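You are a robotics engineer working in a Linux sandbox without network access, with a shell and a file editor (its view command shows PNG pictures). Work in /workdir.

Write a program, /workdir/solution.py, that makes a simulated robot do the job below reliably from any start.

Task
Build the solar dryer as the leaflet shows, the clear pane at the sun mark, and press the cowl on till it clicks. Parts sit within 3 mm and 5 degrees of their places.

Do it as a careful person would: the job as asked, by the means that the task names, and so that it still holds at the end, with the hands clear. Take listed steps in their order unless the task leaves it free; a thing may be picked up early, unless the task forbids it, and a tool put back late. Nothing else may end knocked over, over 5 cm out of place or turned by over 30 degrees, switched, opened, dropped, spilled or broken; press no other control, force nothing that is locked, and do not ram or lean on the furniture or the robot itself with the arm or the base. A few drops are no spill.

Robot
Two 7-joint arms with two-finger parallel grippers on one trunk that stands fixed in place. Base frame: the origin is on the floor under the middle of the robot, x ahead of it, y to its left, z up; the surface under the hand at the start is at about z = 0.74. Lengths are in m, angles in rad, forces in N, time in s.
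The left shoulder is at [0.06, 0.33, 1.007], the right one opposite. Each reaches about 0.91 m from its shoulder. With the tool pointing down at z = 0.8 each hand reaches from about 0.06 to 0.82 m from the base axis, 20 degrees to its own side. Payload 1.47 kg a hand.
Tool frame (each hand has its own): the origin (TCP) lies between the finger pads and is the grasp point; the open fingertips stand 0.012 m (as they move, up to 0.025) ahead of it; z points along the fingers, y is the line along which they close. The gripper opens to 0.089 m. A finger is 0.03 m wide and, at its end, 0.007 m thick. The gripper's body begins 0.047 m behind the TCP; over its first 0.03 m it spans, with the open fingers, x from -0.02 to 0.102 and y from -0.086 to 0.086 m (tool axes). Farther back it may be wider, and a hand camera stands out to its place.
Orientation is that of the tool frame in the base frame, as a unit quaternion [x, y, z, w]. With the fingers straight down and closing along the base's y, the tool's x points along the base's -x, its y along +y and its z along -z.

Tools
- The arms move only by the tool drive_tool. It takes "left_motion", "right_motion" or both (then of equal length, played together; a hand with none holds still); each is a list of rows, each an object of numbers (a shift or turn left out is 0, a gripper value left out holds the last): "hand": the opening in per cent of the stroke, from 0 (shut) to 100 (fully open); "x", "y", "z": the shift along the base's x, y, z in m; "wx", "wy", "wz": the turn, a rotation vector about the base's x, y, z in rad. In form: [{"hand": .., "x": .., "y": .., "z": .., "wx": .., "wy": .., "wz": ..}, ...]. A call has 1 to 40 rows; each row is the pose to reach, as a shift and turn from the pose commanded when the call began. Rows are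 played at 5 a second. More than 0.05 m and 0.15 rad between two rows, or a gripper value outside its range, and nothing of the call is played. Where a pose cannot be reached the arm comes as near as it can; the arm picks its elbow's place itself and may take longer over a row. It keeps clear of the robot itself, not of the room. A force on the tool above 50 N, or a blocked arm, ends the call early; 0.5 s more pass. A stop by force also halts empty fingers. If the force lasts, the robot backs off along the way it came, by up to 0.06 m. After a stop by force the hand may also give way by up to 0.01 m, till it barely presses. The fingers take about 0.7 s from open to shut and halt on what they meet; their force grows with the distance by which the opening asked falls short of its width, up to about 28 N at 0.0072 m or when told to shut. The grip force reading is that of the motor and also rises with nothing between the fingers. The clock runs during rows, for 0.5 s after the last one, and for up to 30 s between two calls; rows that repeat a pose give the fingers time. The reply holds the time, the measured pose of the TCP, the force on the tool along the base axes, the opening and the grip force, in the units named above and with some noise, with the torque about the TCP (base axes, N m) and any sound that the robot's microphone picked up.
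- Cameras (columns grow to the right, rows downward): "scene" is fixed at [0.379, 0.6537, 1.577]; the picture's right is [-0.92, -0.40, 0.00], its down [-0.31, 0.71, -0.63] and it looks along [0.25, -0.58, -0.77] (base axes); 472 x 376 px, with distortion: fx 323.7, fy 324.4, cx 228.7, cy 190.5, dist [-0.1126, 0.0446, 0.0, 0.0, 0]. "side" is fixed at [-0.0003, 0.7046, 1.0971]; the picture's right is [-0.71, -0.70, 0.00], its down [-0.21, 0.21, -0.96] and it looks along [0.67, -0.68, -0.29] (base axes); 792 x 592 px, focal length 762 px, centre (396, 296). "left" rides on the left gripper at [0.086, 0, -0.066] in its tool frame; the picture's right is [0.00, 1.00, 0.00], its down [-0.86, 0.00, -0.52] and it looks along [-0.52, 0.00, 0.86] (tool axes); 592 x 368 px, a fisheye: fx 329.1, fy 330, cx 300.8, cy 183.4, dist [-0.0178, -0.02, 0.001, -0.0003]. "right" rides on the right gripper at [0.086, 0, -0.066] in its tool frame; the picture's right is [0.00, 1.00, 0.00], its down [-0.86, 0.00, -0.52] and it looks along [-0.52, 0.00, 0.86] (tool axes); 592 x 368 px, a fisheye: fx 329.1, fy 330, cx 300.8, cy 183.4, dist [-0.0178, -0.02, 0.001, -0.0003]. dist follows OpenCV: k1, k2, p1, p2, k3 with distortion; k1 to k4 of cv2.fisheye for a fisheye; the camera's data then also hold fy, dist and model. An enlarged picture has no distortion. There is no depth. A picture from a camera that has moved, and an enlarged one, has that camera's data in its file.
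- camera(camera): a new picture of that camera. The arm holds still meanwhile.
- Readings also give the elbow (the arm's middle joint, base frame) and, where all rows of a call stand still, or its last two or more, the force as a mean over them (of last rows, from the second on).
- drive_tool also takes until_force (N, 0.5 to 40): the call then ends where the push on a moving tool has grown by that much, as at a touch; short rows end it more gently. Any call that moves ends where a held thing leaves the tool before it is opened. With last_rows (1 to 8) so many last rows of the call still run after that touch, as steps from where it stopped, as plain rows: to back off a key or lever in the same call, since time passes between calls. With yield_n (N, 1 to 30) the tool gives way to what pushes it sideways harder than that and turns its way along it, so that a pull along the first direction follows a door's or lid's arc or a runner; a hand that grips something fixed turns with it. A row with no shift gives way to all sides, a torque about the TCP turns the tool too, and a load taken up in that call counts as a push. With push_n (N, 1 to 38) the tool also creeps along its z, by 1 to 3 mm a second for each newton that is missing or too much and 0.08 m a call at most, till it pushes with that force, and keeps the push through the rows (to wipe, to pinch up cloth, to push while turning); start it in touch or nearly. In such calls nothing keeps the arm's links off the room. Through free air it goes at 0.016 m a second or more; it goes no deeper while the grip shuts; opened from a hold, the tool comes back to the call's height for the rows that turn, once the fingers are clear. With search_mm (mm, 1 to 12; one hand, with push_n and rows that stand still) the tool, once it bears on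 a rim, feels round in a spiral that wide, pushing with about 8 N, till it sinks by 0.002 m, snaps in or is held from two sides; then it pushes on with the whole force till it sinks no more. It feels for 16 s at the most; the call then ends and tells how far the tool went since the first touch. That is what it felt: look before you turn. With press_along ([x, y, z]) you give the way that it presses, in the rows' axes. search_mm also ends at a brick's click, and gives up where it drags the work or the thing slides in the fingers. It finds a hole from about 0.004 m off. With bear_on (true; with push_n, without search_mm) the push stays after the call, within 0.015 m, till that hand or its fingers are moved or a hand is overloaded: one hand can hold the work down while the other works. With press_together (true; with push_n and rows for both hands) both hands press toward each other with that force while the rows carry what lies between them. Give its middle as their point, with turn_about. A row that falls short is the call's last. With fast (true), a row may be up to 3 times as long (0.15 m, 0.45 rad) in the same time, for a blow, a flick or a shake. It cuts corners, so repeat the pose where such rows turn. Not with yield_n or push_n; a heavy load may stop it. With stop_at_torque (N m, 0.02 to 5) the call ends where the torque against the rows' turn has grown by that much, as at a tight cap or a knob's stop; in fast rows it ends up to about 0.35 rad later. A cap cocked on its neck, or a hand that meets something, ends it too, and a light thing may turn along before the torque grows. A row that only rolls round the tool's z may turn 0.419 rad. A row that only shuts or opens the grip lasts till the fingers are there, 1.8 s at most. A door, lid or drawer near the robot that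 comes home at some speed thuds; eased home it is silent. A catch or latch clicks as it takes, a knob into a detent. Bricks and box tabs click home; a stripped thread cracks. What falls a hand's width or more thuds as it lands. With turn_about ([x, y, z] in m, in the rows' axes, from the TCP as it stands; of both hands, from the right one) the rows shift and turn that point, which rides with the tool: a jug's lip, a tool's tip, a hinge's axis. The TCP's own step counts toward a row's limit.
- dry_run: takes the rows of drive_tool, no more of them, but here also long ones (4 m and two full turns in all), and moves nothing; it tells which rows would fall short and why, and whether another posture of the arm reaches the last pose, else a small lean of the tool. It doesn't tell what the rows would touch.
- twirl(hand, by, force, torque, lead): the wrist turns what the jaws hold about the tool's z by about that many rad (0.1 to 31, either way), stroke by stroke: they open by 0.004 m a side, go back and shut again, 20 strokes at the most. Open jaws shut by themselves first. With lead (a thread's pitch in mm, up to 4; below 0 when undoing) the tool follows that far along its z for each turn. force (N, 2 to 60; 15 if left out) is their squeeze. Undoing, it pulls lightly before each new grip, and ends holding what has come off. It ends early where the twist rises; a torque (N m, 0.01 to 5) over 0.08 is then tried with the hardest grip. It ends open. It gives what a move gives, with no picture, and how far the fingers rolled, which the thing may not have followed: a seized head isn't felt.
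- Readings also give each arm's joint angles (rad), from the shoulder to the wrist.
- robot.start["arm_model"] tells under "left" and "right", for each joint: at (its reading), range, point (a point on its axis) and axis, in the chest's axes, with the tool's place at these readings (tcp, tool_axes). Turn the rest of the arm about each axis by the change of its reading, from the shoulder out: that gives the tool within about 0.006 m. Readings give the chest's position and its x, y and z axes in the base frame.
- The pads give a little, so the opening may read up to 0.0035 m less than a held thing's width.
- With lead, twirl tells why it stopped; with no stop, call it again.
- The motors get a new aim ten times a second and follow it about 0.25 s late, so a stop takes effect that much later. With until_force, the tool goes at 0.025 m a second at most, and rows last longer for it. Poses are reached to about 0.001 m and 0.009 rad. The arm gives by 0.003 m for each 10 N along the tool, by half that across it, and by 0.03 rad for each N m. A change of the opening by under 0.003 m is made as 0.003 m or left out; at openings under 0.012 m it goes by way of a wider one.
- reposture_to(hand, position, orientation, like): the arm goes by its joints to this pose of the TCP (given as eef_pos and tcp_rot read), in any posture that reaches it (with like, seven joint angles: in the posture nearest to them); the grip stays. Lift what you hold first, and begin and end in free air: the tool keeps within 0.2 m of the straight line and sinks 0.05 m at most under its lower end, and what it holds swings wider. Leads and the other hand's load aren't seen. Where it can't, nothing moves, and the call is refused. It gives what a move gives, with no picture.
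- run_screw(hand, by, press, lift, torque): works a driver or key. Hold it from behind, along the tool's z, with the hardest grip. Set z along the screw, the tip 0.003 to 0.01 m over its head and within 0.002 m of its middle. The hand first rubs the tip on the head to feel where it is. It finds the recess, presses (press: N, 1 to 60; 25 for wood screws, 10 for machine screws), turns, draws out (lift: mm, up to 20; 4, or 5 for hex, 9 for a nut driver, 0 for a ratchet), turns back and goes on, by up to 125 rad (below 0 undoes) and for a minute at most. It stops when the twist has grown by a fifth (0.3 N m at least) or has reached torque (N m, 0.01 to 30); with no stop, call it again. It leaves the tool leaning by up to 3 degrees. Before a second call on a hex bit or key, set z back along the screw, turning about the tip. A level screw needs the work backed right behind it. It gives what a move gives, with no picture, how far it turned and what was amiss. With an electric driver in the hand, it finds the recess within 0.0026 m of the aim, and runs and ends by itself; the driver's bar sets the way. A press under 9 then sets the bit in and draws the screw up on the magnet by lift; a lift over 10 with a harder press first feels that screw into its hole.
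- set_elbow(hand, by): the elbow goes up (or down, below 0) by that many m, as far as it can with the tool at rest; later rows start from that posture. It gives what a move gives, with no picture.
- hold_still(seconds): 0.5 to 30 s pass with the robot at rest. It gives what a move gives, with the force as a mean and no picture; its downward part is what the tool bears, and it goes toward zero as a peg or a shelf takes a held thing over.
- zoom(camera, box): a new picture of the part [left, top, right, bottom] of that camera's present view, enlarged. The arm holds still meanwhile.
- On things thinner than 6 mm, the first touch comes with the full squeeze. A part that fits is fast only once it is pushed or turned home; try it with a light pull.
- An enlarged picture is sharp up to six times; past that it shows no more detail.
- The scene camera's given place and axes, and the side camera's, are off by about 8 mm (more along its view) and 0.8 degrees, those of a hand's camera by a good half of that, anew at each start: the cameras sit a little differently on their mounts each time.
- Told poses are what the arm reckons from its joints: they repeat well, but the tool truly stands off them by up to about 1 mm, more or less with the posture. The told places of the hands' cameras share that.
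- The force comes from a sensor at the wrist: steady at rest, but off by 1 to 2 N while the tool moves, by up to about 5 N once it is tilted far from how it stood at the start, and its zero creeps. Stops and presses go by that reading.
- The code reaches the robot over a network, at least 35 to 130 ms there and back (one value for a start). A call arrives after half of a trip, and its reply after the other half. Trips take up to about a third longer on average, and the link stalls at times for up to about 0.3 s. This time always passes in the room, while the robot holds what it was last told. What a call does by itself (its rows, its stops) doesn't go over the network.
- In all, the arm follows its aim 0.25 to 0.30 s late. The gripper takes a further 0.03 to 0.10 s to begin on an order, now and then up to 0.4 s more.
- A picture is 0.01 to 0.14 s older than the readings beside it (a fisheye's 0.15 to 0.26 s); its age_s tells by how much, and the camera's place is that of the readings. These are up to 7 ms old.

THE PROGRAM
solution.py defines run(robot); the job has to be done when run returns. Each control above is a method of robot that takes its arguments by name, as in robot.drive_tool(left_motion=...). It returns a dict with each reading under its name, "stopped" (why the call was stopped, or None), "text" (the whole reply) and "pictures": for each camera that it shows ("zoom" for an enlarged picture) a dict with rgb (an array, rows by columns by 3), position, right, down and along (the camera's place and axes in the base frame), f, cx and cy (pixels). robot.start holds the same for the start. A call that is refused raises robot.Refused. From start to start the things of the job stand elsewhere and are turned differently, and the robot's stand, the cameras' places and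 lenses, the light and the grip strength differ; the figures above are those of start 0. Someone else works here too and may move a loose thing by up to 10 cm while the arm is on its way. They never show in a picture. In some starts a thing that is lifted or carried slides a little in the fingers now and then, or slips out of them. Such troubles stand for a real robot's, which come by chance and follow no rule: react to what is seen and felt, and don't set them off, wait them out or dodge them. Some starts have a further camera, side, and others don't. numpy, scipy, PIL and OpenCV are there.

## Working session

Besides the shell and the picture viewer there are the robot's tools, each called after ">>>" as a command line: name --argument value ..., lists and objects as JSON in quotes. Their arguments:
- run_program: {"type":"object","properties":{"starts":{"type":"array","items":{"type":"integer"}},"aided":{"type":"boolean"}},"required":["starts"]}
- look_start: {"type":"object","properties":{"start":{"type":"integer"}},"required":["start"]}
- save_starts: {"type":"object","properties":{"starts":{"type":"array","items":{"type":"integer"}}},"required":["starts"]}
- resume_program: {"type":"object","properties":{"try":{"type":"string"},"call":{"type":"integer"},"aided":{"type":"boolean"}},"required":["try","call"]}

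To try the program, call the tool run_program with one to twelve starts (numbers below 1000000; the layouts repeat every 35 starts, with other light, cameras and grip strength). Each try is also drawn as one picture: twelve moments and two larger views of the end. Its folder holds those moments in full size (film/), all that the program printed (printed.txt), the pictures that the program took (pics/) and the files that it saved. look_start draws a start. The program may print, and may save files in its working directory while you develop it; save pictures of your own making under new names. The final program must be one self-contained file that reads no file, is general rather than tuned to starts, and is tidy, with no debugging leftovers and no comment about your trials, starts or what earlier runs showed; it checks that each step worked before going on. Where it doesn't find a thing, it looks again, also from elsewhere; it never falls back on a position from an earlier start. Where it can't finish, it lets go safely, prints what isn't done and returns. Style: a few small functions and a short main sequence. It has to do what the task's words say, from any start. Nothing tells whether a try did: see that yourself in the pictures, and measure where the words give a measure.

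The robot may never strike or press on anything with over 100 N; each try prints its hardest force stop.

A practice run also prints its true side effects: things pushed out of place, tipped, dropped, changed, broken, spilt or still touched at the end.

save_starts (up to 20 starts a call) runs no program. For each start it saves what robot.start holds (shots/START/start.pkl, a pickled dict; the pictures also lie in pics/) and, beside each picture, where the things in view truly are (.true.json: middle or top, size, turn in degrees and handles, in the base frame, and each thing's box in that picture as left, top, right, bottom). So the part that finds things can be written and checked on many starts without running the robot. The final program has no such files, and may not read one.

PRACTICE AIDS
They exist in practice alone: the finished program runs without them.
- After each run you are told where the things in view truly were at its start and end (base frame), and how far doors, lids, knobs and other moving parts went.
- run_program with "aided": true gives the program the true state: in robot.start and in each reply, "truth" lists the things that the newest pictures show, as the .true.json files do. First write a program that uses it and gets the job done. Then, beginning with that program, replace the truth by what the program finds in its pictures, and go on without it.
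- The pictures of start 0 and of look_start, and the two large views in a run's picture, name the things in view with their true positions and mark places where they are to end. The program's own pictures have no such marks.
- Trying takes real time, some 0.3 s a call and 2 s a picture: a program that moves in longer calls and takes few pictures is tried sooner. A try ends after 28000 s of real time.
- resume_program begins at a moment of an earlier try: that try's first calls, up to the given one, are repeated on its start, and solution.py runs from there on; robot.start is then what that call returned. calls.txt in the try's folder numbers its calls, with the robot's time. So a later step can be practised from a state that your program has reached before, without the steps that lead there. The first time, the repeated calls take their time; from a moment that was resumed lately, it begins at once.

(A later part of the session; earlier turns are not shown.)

```bash
cd /workdir; cat src/7_plan.py
```

```text
# ---------------------------------------------------------------- choosing grips and ways

def pinch(width, play, T, cost):
    """A grip on a part of this width (mm), with the ends of the pads at T in the part's frame."""
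    return SimpleNamespace(width=width * MM, opening=(width + play) * MM, cost=cost,
                           pose=T @ flat(z=0.008 - fingertip(width * MM)))


def from_above(width, tip, play, spots, best_tilt=15, leeway=50, frame=np.eye(4)):
    """Grips at these (x, y, heading), with the fingertips down at the height `tip` (mm)."""
    grips = []
    for (x, y, heading), tilt in itertools.product(spots, (0, 10, 18, 26, 34, 42, 50)):
        z = tip + 16 * np.sin(np.radians(tilt)) + 8 * np.cos(np.radians(tilt))
        T = frame @ tool(np.array([x, y, z]) * MM, heading, tilt)
        grips.append(pinch(width, play, T, ((tilt - best_tilt) / leeway) ** 2))
    return grips


def from_aside(width, x, z, step, tilts, cost=0.0):
    """Grips from the side or from below, at headings a step apart and with the camera either way."""
    return [pinch(width, 20, flat(yaw=heading) @ tool((-x * MM, 0, z * MM), 0, tilt) @ flat(yaw=roll), cost)
            for heading, tilt, roll in itertools.product(range(0, 360, step), tilts, (0, 180))]


def around(step):
    return [(0, 0, heading) for heading in range(0, 360, step)]


def by_other_edges(half_width):
    return from_aside(4, half_width - 16, 118, 180, (60, 90)) + from_aside(4, 0, 14, 180, (140, 160, 180))


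GRIPS = {
    BASE: from_above(59.2, 22.6, 9, around(180), best_tilt=0, leeway=10), STONE: from_above(48, 6, 20, around(180)),
    POST: from_above(24, 116, 14, around(90)), PANE: from_above(4.6, 110, 22, around(180)),
    WALL: from_above(4, 104, 22, around(180)), PANEL: from_above(4, 104, 22, around(180)),
    SIEVE: from_above(10, 5, 18, [(x * turn, y, 90 - 90 * turn) for y in (-51.2, 51.2) for turn in (1, -1)
                                  for x in (0, 15)]),
    ROOF: from_above(46, 8, 20, around(15)), PIPE: from_above(34, 32, 20, around(18)),
    COWL: from_above(50, 10, 20, around(18)), THERMOMETER: from_above(38, 29.5, 20, around(15))}
SPARE_GRIPS = {
    POST: [grip for z, cost in ((70, 0), (35, 0.2), (125, 0.6))
           for grip in from_aside(24, 0, z, 90, (60, 75, 90, 105, 120), cost)],
    WALL: by_other_edges(58) + from_above(7.5, 13, 14, around(180), frame=pose((0, 0, 0.04), (-np.pi / 2, 0, 0))),
    PANEL: by_other_edges(78), PANE: by_other_edges(78),
    SIEVE: from_above(10, 5, 18, [(x, 0, heading) for x in (-66.7, 66.7) for heading in (90, 270)]),
    PIPE: from_aside(34, 0, 12, 18, (75, 90, 110, 135)), COWL: from_aside(42, 0, 4, 18, (90, 115, 140, 165)),
    THERMOMETER: from_aside(5, 0, 6, 18, (90, 120, 145, 170))}


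class Seat:
    """Where a part belongs: its pose on a carrier, how deep it goes in, and the parts that guide it."""

    def __init__(self, name, shape, carrier, local, depth=0, guides=(), way=None):
        self.name, self.shape, self.carrier, self.local = name, shape, carrier, local
        self.depth, self.guides, self.part, self.done = depth * MM, guides, None, False
        self.way = [UP * (self.depth + 0.015)] if way is None else way

    @property
    def pose(self):
        return self.carrier.pose @ self.local if self.carrier else self.local

    def turns(self):
        ways = self.shape.ways or 18
        return [flat(yaw=360 * k / ways) for k in range(ways)]

    def stations(self, turn):
        """The part's poses on its way in, the seated one last."""
        return [self.pose @ flat(*offset) @ turn for offset in [*self.way, (0, 0, 0)]]


def plans_for(arm, thing, grip, seat):
    """The plans to take a thing with this grip, unless a hand has it, and to bring it to the seat, if there is one.

    Each lists the poses and openings that the hand goes through, with the carrier that it may come close to there."""
    pick, cost, taking = thing.pose @ grip.pose, grip.cost, []
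    if not isinstance(thing.carrier, Arm):
        lift = 0.03 if thing.shape is BASE else 0.05 if thing.shape is STONE else max(0.1, thing.shape.height)
        elsewhere = np.linalg.norm((arm.pose - pick)[:2, 3]) > 0.1 or angle(arm.pose, pick) > 13
        cost += arm.strain(pick, raised(pick, lift)) + 0.15 * elsewhere
        taking = [(backed(pick, by), grip.opening, thing.carrier) for by in (0, 0.04, 0.1)]
    if seat is None:
        yield SimpleNamespace(arm=arm, thing=thing, grip=grip, seat=None, poses=taking,
                              cost=cost + bool(taking) * (2 - lean_of(pick) / 90) ** 2)
    for turn in seat.turns() if seat and cost < np.inf else []:
        first, *_, put = [T @ grip.pose for T in seat.stations(turn)]
        putting = [(put, grip.width + 0.012), (raised(first, 0.05), grip.width), (first, grip.width)]
        turning = bool(taking) * abs(arm.wrist_yaw(put) - arm.wrist_yaw(pick)) / 900
        yield SimpleNamespace(arm=arm, thing=thing, grip=grip, seat=seat, turn=turn,
                              poses=taking + [(T, width, seat.carrier) for T, width in putting],
                              cost=cost + turning + arm.strain(put, first, raised(first, 0.03)))


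def crowding(bench, plan, ignore=()):
    """The cost of the tight places in a plan; infinite if the hand or the arm would touch something."""
    arm, other, cost = plan.arm, bench.other(plan.arm), 0.0
    parked = other.limbs(other.posture(other.home))
    for T, width, carrier in plan.poses:
        gap = min(bench.gap(arm.hand(T, width), [plan.thing, carrier, *ignore]),
                  bench.arm_gap(arm, arm.posture(T), parked) if arm.posture(T) is not None else 0.05)
        if gap < 0.001:
            return np.inf
        cost = max(cost, ramp(gap, 0.012, 0.0))
    return cost


def cheapest(plans, further_cost, limit=4):
    """The plan that costs least, or None. The further cost is only worked out for those that may win."""
    best = None
    for plan in sorted(plans, key=lambda plan: plan.cost):
        if plan.cost >= limit:
            break
        plan.cost += further_cost(plan)
        if plan.cost < limit:
            best, limit = plan, plan.cost
    return best


def choose(bench, things, seat, ignore=()):
    """The best plan to bring one of these things to the seat or, with no seat, to get hold of it in any way."""
    plans = []
    for thing in things:
        grips = GRIPS[thing.shape] + ([] if seat else SPARE_GRIPS.get(thing.shape, []))
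        holds = itertools.product(bench.arms, grips)
        if thing.carrier in bench.arms:
            holds = [(thing.carrier, SimpleNamespace(**vars(thing.grip) | {"pose": inv(thing.local)}))]
        plans += [plan for arm, grip in holds for plan in plans_for(arm, thing, grip, seat)]
    return cheapest(plans, lambda plan: crowding(bench, plan, ignore))


def meeting_cost(plan, point):
    """Finds how the held thing is best turned at this point for the plan's hand to take it over."""
    thing, taker, giver = plan.thing, plan.arm, plan.thing.carrier
    held, taken = inv(thing.local), plan.grip.pose
    if held[:3, 2] @ taken[:3, 2] > 0.35 or min(
            giver.hand(held @ flat(z=-back), thing.grip.opening).gap(taker.hand(taken @ flat(z=-by), plan.grip.opening))
            for back, by in ((0, 0), (0.03, 0), (0, 0.03))) < 0.006:
        return np.inf
    across = Rotation.align_vectors([0, taker.sign, 0], (held - taken)[:3, 2])[0].as_rotvec()
    options = [(np.inf, None)]
    for roll in np.radians(range(0, 360, 30)):
        T = pose(point, (0, roll, 0)) @ pose(w=across) @ pose(-thing.shape.middle)
        if max((T @ held)[2, 2], (T @ taken)[2, 2]) < 0.15:
            options.append((giver.strain(T @ held) + taker.strain(T @ taken, T @ taken @ flat(z=-0.09)), T))
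    cost, plan.place = min(options, key=lambda each: each[0])
    return cost


def choose_meeting(bench, thing, seat):
    """The best plan for the other hand to take the held thing over: with a grip that serves the seat, if it can."""
    taker, others = bench.other(thing.carrier), [other for other in bench.things if other is not thing]
    point = (bench.base.pose[0, 3], 0, max(other.corners[:, 2].max() for other in others) + 0.16)
    for grips, goal in ((GRIPS[thing.shape], seat), (SPARE_GRIPS.get(thing.shape, []), None), (GRIPS[thing.shape], None)):
        plans = [plan for grip in grips for plan in plans_for(taker, thing, grip, goal)]
        best = cheapest(plans, lambda plan: meeting_cost(plan, point) + crowding(bench, plan), 3)
        if best:
            return best
    raise Trouble(f"the {thing.shape.name} cannot be handed over")


def lifted(arm, T, z):
    """T raised toward the height z as far as the arm reaches."""
    poses = [raised(T, by) for by in np.linspace(max(0, z - T[2, 3]), 0, 6)]
    return next((P for P in poses if arm.posture(P) is not None), T)


def roomiest(ways, room, enough):
    """The first of the ways that has room enough, or else the one with the most."""
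    tried = []
    for way in ways:
        tried.append((room(way), way))
        if tried[-1][0] >= enough:
            break
    return max(tried, key=lambda each: each[0])[1]


def fly(bench, arm, goal, width=STROKE):
    """Takes the empty hand to the goal, over whatever is in the way."""
    def room(way):
        postures = [arm.posture(T) for T in way]
        if bench.heights is None or any(q is None for q in postures):
            return 0.0
        return min(min(bench.gap(arm.hand(arm.forward(q)[0], width)), bench.arm_gap(arm, q))
                   for q in np.linspace(*postures, 14))

    ways = ((lifted(arm, arm.aim, z), lifted(arm, goal, z)) for z in np.arange(0.98, 1.23, 0.04))
    start, end = roomiest(ways, room, 0.04)
    if distance(start, arm.aim) > 0.002:
        arm.move(start)
    if abs(arm.width - width) > 0.01:
        arm.move(width=width, rest=2)
    there = arm.swing(end) or arm.swing(arm.home) and arm.swing(end) or arm.move(end)
    if not (there and (distance(end, goal) < 0.001 or arm.move(goal))):
        raise Trouble(f"the {arm.side} arm did not get through")


def park(bench, arm):
    if distance(arm.aim, arm.home) > 0.01:
        fly(bench, arm, arm.home)


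def route(arm, start, end):
    """Tool poses along a straight way, turned the way round that the wrist can follow."""
    yaw = arm.wrist_yaw(end) - arm.wrist_yaw(start)
    count = int(max(distance(start, end) / 0.025, abs(yaw) / 7)) + 1
    poses = []
    for part in np.linspace(0, 1, count + 1):
        T = flat(yaw=yaw * part) @ between(start, flat(yaw=-yaw) @ end, part)
        T[:3, 3] = start[:3, 3] + (end[:3, 3] - start[:3, 3]) * part
        poses.append(T)
    return poses


def carrying_way(bench, arm, thing, goal):
    """The lowest way for the hand and the held thing to above the goal that clears everything, sagging or not."""
    sag = 0.04 if thing.shape is SIEVE else 0.02

    def room(way):
        return min(min(bench.gap(Thing(thing.shape, T @ thing.local), [thing]),
                       bench.gap(Thing(thing.shape, raised(T, -sag) @ thing.local), [thing]) + 0.01,
                       bench.gap(arm.hand(T), [thing]), 0.05 if arm.posture(T) is not None else 0.0) for T in way)

    ways = (route(arm, lifted(arm, arm.aim, z), lifted(arm, goal, max(z, goal[2, 3])))
            for z in arm.aim[2, 3] + np.arange(0.005, 0.33, 0.025))
    return roomiest(ways, room, 0.018)


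def lookouts(bench, plan):
    """Poses, the best first, from which the idle hand sees the held part at its seat and is not in the way."""
    worker, thing, arm = plan.arm, plan.thing, bench.other(plan.arm)
    way = [T @ inv(thing.local) for T in plan.seat.stations(plan.turn)]
    way = [between(a, b, part) for a, b in zip(way, [*way[1:], raised(way[-1], 0.12)]) for part in (0, 0.5, 1)]
    hands = [worker.hand(T, STROKE) for T in way]
    limbs = np.vstack([worker.limbs(q) for q in [worker.joints, *map(worker.posture, way)] if q is not None])
    middle, options = (thing.corners.mean(0) + bench.base.pose[:3, 3] + UP * 0.06) / 2, []
    for azimuth, polar, under in itertools.product(range(0, 360, 20), (30, 42, 54), (False, True)):
        toward = flat(yaw=azimuth)[:3, :3] @ [np.sin(np.radians(polar)), 0, np.cos(np.radians(polar))]
        T = tool((0, 0, 0), azimuth, 25 - polar) if under else tool((0, 0, 0), azimuth + 180, polar + 25)
        T[:3, 3] = middle + 0.34 * toward - T[:3, :3] @ arm.mount[:3, 3]
        cost, hand, q = arm.strain(T) + 1.5 * (1 - abs(toward @ worker.pose[:3, 1])), arm.hand(T), arm.posture(T)
        if cost < 3 and min(bench.arm_gap(arm, q, limbs), bench.gap(hand), *map(hand.gap, hands)) > 0.04:
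            in_sight = [len(edges_in_sight([thing], scene, (T @ arm.mount)[:3, 3])[0])
                        for scene in ([*bench.things, worker.hand()], [])]
            options.append((cost + 2 * (1 - in_sight[0] / in_sight[1]), T))
    return [T for _, T in sorted(options, key=lambda each: each[0])]
```

```bash
cd /workdir; cat src/8_steps.py
```

```text
# ---------------------------------------------------------------- taking and carrying

def find_again(bench, thing):
    """Searches the whole table for a thing that is not where it was."""
    views, root, last = survey(bench), thing.root, thing.root.pose
    if root.shape in (BASE, RACK, STAND):
        if spot_again(bench, Atlas(views), root) < 0.15:
            root.pose = last
            raise Trouble(f"the {root.shape.name} was not found")
        if thing is root or distance(last, root.pose) > 0.005 or angle(last, root.pose) > 3:
            return
    thing.attach(None)
    if not find_loose(bench, views, thing):
        raise Trouble(f"the {thing.shape.name} was not found")


def approach(bench, things, seat):
    """Brings a hand over one of the things and looks at it. Returns the plan, with no seat if that is too far."""
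    plan = choose(bench, things, seat) or choose(bench, things, None)
    for _ in range(6):
        if plan is None:
            raise Trouble(f"the {things[0].shape.name} is out of reach")
        arm, thing, pick = plan.arm, plan.thing, plan.thing.pose @ plan.grip.pose
        park(bench, bench.other(arm))
        fly(bench, arm, lifted(arm, backed(pick, 0.06), max(0.98, pick[2, 3] + 0.13)))
        there = sight(bench, arm, thing)
        if not there:
            find_again(bench, thing)
        plan = choose(bench, [thing], seat) or choose(bench, things, seat) or choose(bench, [thing], None)
        if there and plan and plan.arm is arm and plan.thing is thing:
            if distance(pick, thing.pose @ plan.grip.pose) < 0.03 and angle(pick, thing.pose @ plan.grip.pose) < 20:
                return plan
    raise Trouble(f"the {things[0].shape.name} could not be made out")


def holds(arm, grip):
    return abs(arm.width - grip.width + 0.0007) < min(0.003, grip.width / 2)


def check_held(thing):
    """The opening tells whether the thing is still there, and whether it has tipped between the pads."""
    before, thing.width = thing.width, thing.carrier.width
    if not holds(thing.carrier, thing.grip):
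        raise Trouble(f"the {thing.shape.name} slipped out")
    if thing.width > before + 0.0003:
        raise Trouble(f"the {thing.shape.name} hangs askew")


def note_held(plan):
    thing = plan.thing
    thing.carrier, thing.local, thing.grip, thing.width = plan.arm, inv(plan.grip.pose), plan.grip, plan.arm.width


def open_and_rise(arm, width):
    arm.move(width=width, rest=2)
    arm.move(backed(arm.aim, 0.04), step=0.01)
    arm.move(lifted(arm, arm.aim, arm.aim[2, 3] + 0.07))


def let_go(thing, carrier=None):
    arm = thing.carrier
    thing.attach(carrier)
    open_and_rise(arm, thing.grip.width + 0.012)


def close_on(bench, plan):
    """Comes down on the thing, with a last look from close by, and grips it. Returns the load on the empty hand."""
    arm, thing, grip = plan.arm, plan.thing, plan.grip
    seen = thing.pose @ grip.pose
    arm.move(lifted(arm, backed(seen, 0.06), arm.aim[2, 3]), width=grip.opening)
    arm.move(backed(seen, 0.06), step=0.03, rest=2)
    unloaded, there = arm.load, inspect(bench, arm, thing, 0.2)
    pick = thing.pose @ grip.pose
    if not there or angle(seen, pick) > 15:
        thing.pose = seen @ inv(grip.pose) if not there else thing.pose
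        raise Trouble(f"the {thing.shape.name} has moved")
    if arm.move(pick, step=0.005, force=7) or distance(arm.pose, pick) < 0.002:
        if thing.shape is BASE:
            arm.move(raised(arm.aim, -0.007), step=0.001, force=4)
            arm.move(raised(arm.aim, fingertip(grip.width) - fingertip(grip.opening) + 0.0005))
        arm.move(width=0, rest=4)
    if not holds(arm, grip):
        open_and_rise(arm, grip.opening)
        raise Trouble(f"the {thing.shape.name} was not gripped")
    if thing.stands or thing.carrier and not thing.origin:
        thing.origin = Seat("place", thing.shape, thing.carrier, thing.local, 16 if thing.carrier else 0)
    note_held(plan)
    return unloaded


def draw_out(arm, thing, unloaded):
    """Lifts the held part out of its slot. It is set upright first, or the holder would jam on it and come along."""
    waist = thing.pose @ flat(z=0.008)
    for lean in (0, 2, -2, 0):
        upright = flat(*waist[:3, 3], yaw_of(waist)) @ pose(w=(np.radians(lean), 0, 0)) @ flat(z=-0.008)
        arm.move(upright @ inv(thing.local), step=0.003)
        arm.move(raised(arm.aim, 0.021), step=0.003, rest=3)
        if arm.load - unloaded < 2.4:
            return
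        arm.move(raised(arm.aim, -0.021), step=0.003)
    let_go(thing, thing.origin.carrier)
    raise Trouble(f"the {thing.shape.name} is stuck")


def take(bench, plan):
    """Grips the thing and lifts it clear of the table, of its slot, or of a seat that it did not sit right in."""
    arm, thing, seat, holder = plan.arm, plan.thing, plan.seat, plan.thing.carrier
    unloaded, pick = close_on(bench, plan), arm.aim
    if holder and holder.shape in (RACK, STAND):
        draw_out(arm, thing, unloaded)
    elif seat and seat.carrier and distance(thing.pose, seat.pose) < (0.09 if thing.shape is SIEVE else 0.01):
        for offset in seat.way[::-1]:
            arm.move(shifted(pick, seat.pose[:3, :3] @ offset), step=0.005)
    else:
        arm.move(backed(pick, 0.02), step=0.005)
    check_held(thing)


def hand_over(bench, thing, seat):
    """Passes the held thing to the other hand, unless a look at it shows that it lies otherwise than was thought."""
    plan = choose_meeting(bench, thing, seat)
    giver, taker, grip = thing.carrier, plan.arm, plan.grip
    park(bench, taker)
    giver.move(lifted(giver, giver.aim, apply(plan.place, thing.shape.middle)[2]), step=0.03)
    check_held(thing)
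    if not (giver.swing(plan.place @ inv(thing.local)) and taker.swing(plan.place @ grip.pose @ flat(z=-0.09))):
        raise Trouble("the hands did not meet")
    check_held(thing)
    if fit_any_way([bench.look(arm, thing.corners) for arm in bench.arms], thing, bench.things, [thing.pose]) < 0.25:
        raise Trouble(f"the {thing.shape.name} was not seen in the hand")
    if angle(plan.place, thing.pose) > 15:
        return
    pick = thing.pose @ grip.pose
    taker.move(pick @ flat(z=-0.05), width=grip.opening, rest=2)
    if taker.move(pick, step=0.005, force=7):
        taker.move(width=0, rest=4)
    taken, leaving = holds(taker, grip), (taker, grip.opening)
    if taken:
        leaving = giver, thing.grip.opening
        note_held(plan)
    leaving[0].move(width=leaving[1], rest=3)
    leaving[0].move(leaving[0].aim @ flat(z=-0.09), step=0.015)
    park(bench, leaving[0])
    check_held(thing)
    thing.carrier.swing(tool(thing.carrier.pose[:3, 3] + UP * 0.05, 0, 15))


def carry(bench, thing, goal):
    """Takes the held thing to the pose `goal`, and comes down on it by feel."""
    arm, goal = thing.carrier, goal @ inv(thing.local)
    way = carrying_way(bench, arm, thing, goal)
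    for T in [*way[:-1:12], way[-1]]:
        there = arm.move(T, step=0.03)
        check_held(thing)
        if not (there or arm.swing(T)):
            raise Trouble(f"the {thing.shape.name} was not carried through")
    arm.lag = np.zeros(3)
    if arm.aim[2, 3] > goal[2, 3] + 0.06:
        arm.move(raised(goal, 0.05), step=0.025)
        check_held(thing)
    if not arm.move(goal, step=0.005, force=6):
        check_held(thing)
        arm.move(raised(arm.aim, 0.015))


def set_down(bench, plan):
    """Puts the held thing on the table, or back into the slot that it came from."""
    arm, thing, seat = plan.arm, plan.thing, plan.seat
    carry(bench, thing, seat.stations(plan.turn)[0])
    if not seat.depth:
        arm.move(raised(arm.aim, -0.04), step=0.002, force=4)
    elif not lower_in(plan, seat.pose @ plan.turn, probes(12, 0.001)):
        raise Trouble(f"the {thing.shape.name} did not go into its slot")
    check_held(thing)
    let_go(thing, seat.carrier)
    thing.pose = seat.pose @ plan.turn


def move_to(bench, thing, seat):
    """Moves a thing to another place. Returns whether a hand could do that."""
    plan = choose(bench, [thing], seat) and approach(bench, [thing], seat)
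    if not (plan and plan.seat):
        return False
    take(bench, plan)
    set_down(bench, plan)
    return True


def on_table(shape, T):
    return Seat("table", shape, None, T)


def free_places(bench, thing, near, turns=(0,), keep_off=()):
    """Places on the table with room for the thing and for a hand, the nearest first."""
    grid = np.array(list(itertools.product(np.arange(0.3, 0.72, 0.025), np.arange(-0.66, 0.62, 0.025))))
    for xy in grid[np.argsort(np.linalg.norm(grid - near, axis=1))]:
        probes = [Thing(thing.shape, flat(*xy, TABLE, yaw_of(thing.pose) + turn)) for turn in turns]
        poses = [probe.pose for probe in probes if bench.table[bench.atlas.cells(probe.corners)].all()
                 and min([bench.gap(probe, [thing]), *[probe.gap(other) for other in keep_off]]) > 0.03]
        if poses:
            yield poses


def shift_aside(bench, thing, keep_off):
    places = itertools.islice(free_places(bench, thing, thing.pose[:2, 3], (0, 45, -45, 90), keep_off), 12)
    if not any(move_to(bench, thing, on_table(thing.shape, T)) for poses in places for T in poses):
        raise Trouble(f"there is no room for the {thing.shape.name}")


def bring_nearer(bench, thing, seat):
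    """Sets a thing down where, and turned as, it can be taken to its seat in one go. Returns whether it did."""
    places = free_places(bench, thing, (0.55, 0.33 * np.sign(thing.pose[1, 3])), range(0, 360, 45))
    for poses in itertools.islice(places, 0, 60 if thing.stands and thing.shape is not THERMOMETER else 0, 3):
        for T in sorted(poses, key=lambda T: angle(T, seat.pose)):
            if choose(bench, [Thing(thing.shape, T)], seat, [thing]) and move_to(bench, thing, on_table(thing.shape, T)):
                return True
    return False


def fetch(bench, things, seat):
    """Gets one of the things into a hand, gripped so that it can go to the seat. Returns the plan for that."""
    plan = approach(bench, things, seat)
    thing = plan.thing
    if not plan.seat and bring_nearer(bench, thing, seat):
        plan = approach(bench, [thing], seat)
    seat.part = thing
    take(bench, plan)
    for _ in range(6):
        if plan and plan.seat:
            return plan
        hand_over(bench, thing, seat)
        plan = choose(bench, [thing], seat)
    raise Trouble(f"the {thing.shape.name} could not be gripped the right way")


# ---------------------------------------------------------------- the base

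SITE = Shape("site", [box(110, 90, (0, 190)), box(70, (-195, -90), (45, 190))])
ROOM = {SIEVE: (0.015, 0.7), STONE: (0.02, 0.6), ROOF: (0.015, 2), PIPE: (0.045, 1), COWL: (0.04, 1),
        THERMOMETER: (0.04, 3)}


def track(start, end):
    """The room that the base needs to be slid from start to end and turned there."""
    there = shifted(start, end[:3, 3] - start[:3, 3])
    legs = [(start, there), [between(there, end, part) for part in np.linspace(0, 1, 9)]]
    return Thing(Shape("track", [np.vstack([apply(inv(end) @ T, BASE.corners) for T in leg]) / MM for leg in legs]), end)


def clearing_cost(things):
    return sum(ROOM.get(thing.shape, (0, np.inf))[1] for thing in things)


def choose_site(bench):
    """Where the base can stand with its sun mark to the robot and within both arms' reach.

    Returns that place, the track to it, and the things that are in the way."""
    base, options = bench.base, []
    play = {thing: min(0.01, base.gap(thing) - 0.002) for thing in bench.things if thing is not base}
    poses = [flat(x, y, TABLE, yaw) for x in np.arange(0.4, 0.611, 0.015) for y in np.arange(-0.18, 0.121, 0.015)
             for yaw in (-90, -100, -80)]
    for T in [base.pose, *poses]:
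        cost = ((T[0, 3] - 0.5) / 0.09) ** 2 + ((T[1, 3] + 0.01) / 0.12) ** 2 + (wrapped(yaw_of(T) + 90) / 22) ** 2
        options.append((cost - 0.7 * (T is base.pose), Thing(SITE, T)))
    best, least = None, np.inf
    for cost, site in sorted(options, key=lambda each: each[0]):
        if cost >= least:
            break
        near = [thing for thing in play if site.gap(thing) < ROOM.get(thing.shape, [0.025])[0]]
        if cost + clearing_cost(near) < least and bench.gap(site, bench.things) > 0.01:
            way = track(base.pose, site.pose)
            near += [thing for thing in play if thing not in near and way.gap(thing) < play[thing]]
            on_top = bench.table[bench.atlas.cells(apply(site.pose, BASE.corners))].all()
            if cost + clearing_cost(near) < least and on_top and bench.gap(way, bench.things) > 0:
                best, least = (site, way, near), cost + clearing_cost(near)
    if best is None:
        raise Trouble("there is no room for the base")
    return best


def slide_base(bench, site):
    """Slides the base over the table to the site and turns it there, holding it by the stone's frame."""
    base, plan = bench.base, approach(bench, [bench.base], on_table(BASE, site))
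    if not plan.seat:
        raise Trouble("the base is out of reach")
    close_on(bench, plan)
    arm, start = plan.arm, base.pose
    for T in (start, shifted(start, site[:3, 3] - start[:3, 3]), site):
        if not (arm.move(raised(T @ inv(base.local), 0.002), step=0.01, force=15) and holds(arm, plan.grip)):
            break
    arm.move(raised(arm.aim, -0.006), step=0.001, force=4)
    let_go(base)
    base.pose = level(base.pose)
    if not sight(bench, arm, base):
        find_again(bench, base)


def set_up_base(bench):
    """Turns the base's sun mark to the robot, so that the sieves can be slid in."""
    for _ in range(8):
        site, way, in_the_way = choose_site(bench)
        if in_the_way:
            shift_aside(bench, in_the_way[0], [site, way])
        elif distance(site.pose, bench.base.pose) > 0.008 or angle(site.pose, bench.base.pose) > 4:
            slide_base(bench, site.pose)
        else:
            return
    raise Trouble("the base could not be set up")


# ---------------------------------------------------------------- fitting parts

def leaflet(bench):
    """The seats of all parts, in the leaflet's order."""
    base, roof = bench.base, bench.all(ROOF)[0]

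    def at(x, y, z, yaw=0):
        return flat(x * MM, y * MM, z * MM, yaw)

    posts = [Seat("post", POST, base, at(x, y, 8, 90 * k), 14) for k, (x, y) in enumerate(CORNERS)]
    front_left, front_right, back_right, back_left = posts
    slide = [np.array([0, -0.148, 0.005]), UP * 0.005]
    pipe = Seat("pipe", PIPE, roof, at(0, 0, 6), 20)
    return [Seat("stone", STONE, base, at(0, 0, 22.3), 4), back_right, back_left, front_right, front_left,
            Seat("right runner wall", WALL, base, at(85, 0, 22, 90), 140, [front_right, back_right]),
            Seat("left runner wall", WALL, base, at(-85, 0, 22, -90), 140, [front_left, back_left]),
            Seat("black panel", PANEL, base, at(0, 65, 22), 140, [back_left, back_right]),
            Seat("lower sieve", SIEVE, base, at(0, 0, 22 + RUNNERS[0]), 0, posts, slide),
            Seat("upper sieve", SIEVE, base, at(0, 0, 22 + RUNNERS[1]), 0, posts, slide),
            Seat("clear pane", PANE, base, at(0, -65, 22), 140, [front_left, front_right]),
            Seat("roof", ROOF, base, at(0, 0, 162), 12, posts), pipe,
            Seat("cowl", COWL, roof, at(0, 0, 66.5), 9.5, [pipe]),
            Seat("thermometer", THERMOMETER, roof, at(*DIAL_HOLE, -21.5), 27.5)]


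def guided(seat):
    """The seat's pose, moved and turned as the tops of its guides stand."""
    if not seat.guides:
        return seat.pose
    top = UP * (0.154 if seat.guides[0].shape is POST else PIPE.height)
    due, real = (np.array([apply(each.pose, top)[:2] @ [1, 1j] for each in things])
                 for things in (seat.guides, [guide.part for guide in seat.guides]))
    shift = real.mean() - due.mean()
    turn = np.angle(np.vdot(due - due.mean(), real - real.mean()) + 1e-12, deg=True)
    return shifted(seat.pose @ flat(yaw=turn), (shift.real, shift.imag, 0))


def look_at_dryer(bench, arm, thing):
    """Pictures from both hands, brought into line on the dryer, which is placed as this arm sees it."""
    base, points = bench.base, np.vstack([bench.base.corners, thing.corners])
    views = [bench.look(each, points) for each in (arm, bench.other(arm))]
    base.pose = level(base.pose)
    if fit(views, base, bench.things, (4, 4, 0, 0, 0, 2), riders=True) < 0.3:
        return None
    for view in views:
        before = base.pose
        if fit([view], base, bench.things, (2, 2, 2, 0.4, 0.4, 0.4), riders=True) < 0.45:
            base.pose = before
        elif view.arm is not arm:
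            view.told, base.pose = before @ inv(base.pose) @ view.told, before
    return views


def measure(bench, plan):
    """Measures the seat, and how the part lies in the hand."""
    arm, thing, seat = plan.arm, plan.thing, plan.seat
    arm.settle()
    check_held(thing)
    views = look_at_dryer(bench, arm, thing)
    if views is None:
        raise Trouble("the dryer is not where it was")
    for part in [guide.part for guide in seat.guides] + [seat.carrier] * (seat.carrier is not bench.base):
        fit(views, part, bench.things, (1, 1, 0.3, 0.4, 0.4, 0.6))
    slid = [raised(thing.pose, -by) for by in (0, 0.008, 0.016, 0.024)]
    if likeliest(thing, slid, lambda: fit(views, thing, bench.things, (6, 1, 6, 1, 5, 1), about=arm.pose)) < 0.3:
        raise Trouble(f"the {thing.shape.name} was not seen in the hand")


def probes(count, pitch):
    """Small sideways shifts, winding outward."""
    return np.array([pitch * np.sqrt(k) * np.array([np.cos(2.4 * k), np.sin(2.4 * k), 0]) for k in range(count)])


def lower_in(plan, goal, shifts):
    """Feels the held part into the mouth of its seat and down to the bottom. Returns whether it got there."""
    arm, thing, depth = plan.arm, plan.thing, plan.seat.depth
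    foot = thing.local[:3, 3]

    def at(height, shift):
        return shifted(goal, shift + UP * height) @ inv(thing.local)

    def height():
        return thing.pose[2, 3] - goal[2, 3]

    for shift in shifts:
        arm.steer(at(depth + 0.003, shift), foot, step=0.004, force=6)
        arm.follow(at(depth - 0.005, shift), step=0.001, force=4)
        if height() < depth - 0.003:
            break
        arm.move(raised(arm.aim, 0.004))
    else:
        return False
    if height() > 0.006:
        arm.follow(at(0.004, shift), step=0.005, force=9)
    arm.follow(at(-0.004, shift), step=0.001, force=6)
    return height() < (0.004 if thing.shape is COWL else 0.002)


def slide_in(plan, goal, shifts):
    """Slides the held sieve in over its runners and sets it down. Returns whether it got there."""
    arm, thing = plan.arm, plan.thing
    outside, inside = plan.seat.way

    def at(offset):
        return goal @ inv(plan.turn) @ flat(*offset) @ plan.turn @ inv(thing.local)

    for shift in shifts * [1, 0, 0]:
        arm.steer(at(outside + shift), thing.local[:3, 3], step=0.004, force=6)
        if (arm.follow(at(outside + shift + [0, 0.03, 0]), step=0.002, force=4)
                and arm.follow(at(inside + shift), step=0.005, force=5)):
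            arm.follow(at(shift - UP * 0.004), step=0.001, force=3)
            return abs(thing.pose[2, 3] - goal[2, 3]) < 0.004
        arm.follow(at(outside + shift), step=0.015)
    return False


def press_cowl(arm, cowl):
    """Presses on both flanks of the cowl's tip with the fingertips, ever harder, till it clicks."""
    top, opening = apply(cowl.pose, UP * COWL.height), 0.014
    T = min((tool(top + UP * fingertip(opening), heading, 0) for heading in range(0, 360, 15)),
            key=lambda T: arm.strain(T) + angle(T, arm.pose) / 300)
    arm.move(raised(T, max(0.03, arm.aim[2, 3] - T[2, 3])), width=opening, rest=3)
    arm.steer(raised(T, 0.008), np.zeros(3), step=0.015)
    touched = not arm.follow(raised(T, -0.008), step=0.001, force=3)
    clicked = touched and any(arm.push(force) for force in (12, 20, 28, 38))
    arm.move(raised(arm.aim, 0.002), width=2 * opening, rest=2)
    arm.move(lifted(arm, arm.aim, arm.aim[2, 3] + 0.08), step=0.015)
    return clicked


def is_seated(bench, plan):
    """Whether both cameras show the part in its place."""
    thing, seat = plan.thing, plan.seat
    views = look_at_dryer(bench, plan.arm, thing)
    if views is None or fit(views, thing, bench.things, (3, 3, 3, 1.5, 1.5, 2)) < 0.3:
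        return False
    turn_right_way(views, thing, bench.things)
    crooked = min(angle(seat.pose @ turn, thing.pose) for turn in seat.turns()) if thing.shape.ways else lean_of(thing.pose)
    return distance(seat.pose, thing.pose) < 0.0025 and crooked < 4


def put_in(bench, plan):
    arm, thing, seat = plan.arm, plan.thing, plan.seat
    carry(bench, thing, seat.stations(plan.turn)[0])
    for T in lookouts(bench, plan)[:3]:
        with contextlib.suppress(Trouble):
            fly(bench, bench.other(arm), T)
            break
    for count in (1, 3, 7, 7):
        measure(bench, plan)
        if (slide_in if thing.shape is SIEVE else lower_in)(plan, guided(seat) @ plan.turn, probes(count, 0.0007)):
            return let_go(thing, seat.carrier)
        arm.move(seat.stations(plan.turn)[0] @ inv(thing.local), step=0.01)
    raise Trouble(f"the {seat.name} did not go in")


def candidates(bench, seat, seats):
    """The parts that may go to this seat. Of the last two of a kind, the other one has to reach the other seat."""
    free = [thing for thing in bench.all(seat.shape) if thing not in [each.part for each in seats]]
    later = [each for each in seats if each.shape is seat.shape and each is not seat and not each.part]
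    if len(later) == 1:
        return [thing for thing, other in (free, free[::-1]) if choose(bench, [other], later[0])] or free
    return free


def mount(bench, seat, seats):
    """Fetches the part for a seat, puts it in and checks it."""
    plan = fetch(bench, [seat.part] if seat.part else candidates(bench, seat, seats), seat)
    put_in(bench, plan)
    if seat.shape is COWL:
        seat.done = press_cowl(plan.arm, plan.thing)
    else:
        seat.done = is_seated(bench, plan)
    park(bench, bench.other(plan.arm))
    if not seat.done:
        raise Trouble(f"the {seat.name} does not sit right")


# ---------------------------------------------------------------- the job

def put_away(bench, thing):
    """Sets a held thing down where it came from or on a free place. Returns whether it did."""
    places = itertools.islice(free_places(bench, thing, thing.middle[:2]), 8)
    for seat in [thing.origin] * bool(thing.origin) + [on_table(thing.shape, T) for T, in places]:
        with contextlib.suppress(Trouble):
            plan = holds(thing.carrier, thing.grip) and choose(bench, [thing], seat)
            if plan:
                set_down(bench, plan)
                return True
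    return False


def free_hands(bench):
    """Puts away what a hand holds, and takes both hands out of the way."""
    for thing in [thing for thing in bench.things if thing.carrier in bench.arms]:
        arm = thing.carrier
        with contextlib.suppress(Trouble):
            park(bench, bench.other(arm))
        arm.settle()
        if not put_away(bench, thing):
            arm.move(raised(arm.aim, -0.5 * holds(arm, thing.grip)), step=0.005, force=5)
            let_go(thing)
            thing.pose = flat()
    for arm in bench.arms:
        with contextlib.suppress(Trouble):
            park(bench, arm)


def look_for_base(bench):
    base = bench.base
    arm = bench.nearest_arm(base)
    over = flat(*base.pose[:3, 3], arm.heading_to(base.pose[:3, 3])) @ tool((-0.16, 0, 0.36), 0, 38)
    fly(bench, arm, over)
    if not sight(bench, arm, base):
        find_again(bench, base)


def insist(bench, step, *arguments):
    """Does a step; if that goes wrong, frees the hands, looks again and starts the step anew."""
    for tries_left in range(5, -1, -1):
        try:
            for thing in bench.things:
                if thing.lost:
                    find_again(bench, thing)
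            return step(bench, *arguments)
        except Trouble as trouble:
            if not tries_left:
                raise
            print(f"Trying again: {trouble}.")
            free_hands(bench)
            with contextlib.suppress(Trouble):
                look_for_base(bench)


def run(robot):
    bench, seats = Bench(robot), []
    try:
        get_bearings(bench)
        seats = leaflet(bench)
        insist(bench, set_up_base)
        for seat in seats:
            insist(bench, mount, seat, seats)
        print("The solar dryer is built.")
    except Trouble as trouble:
        print(f"Stopped: {trouble}. Not done: {', '.join(seat.name for seat in seats if not seat.done) or 'all'}.")
    free_hands(bench)
```

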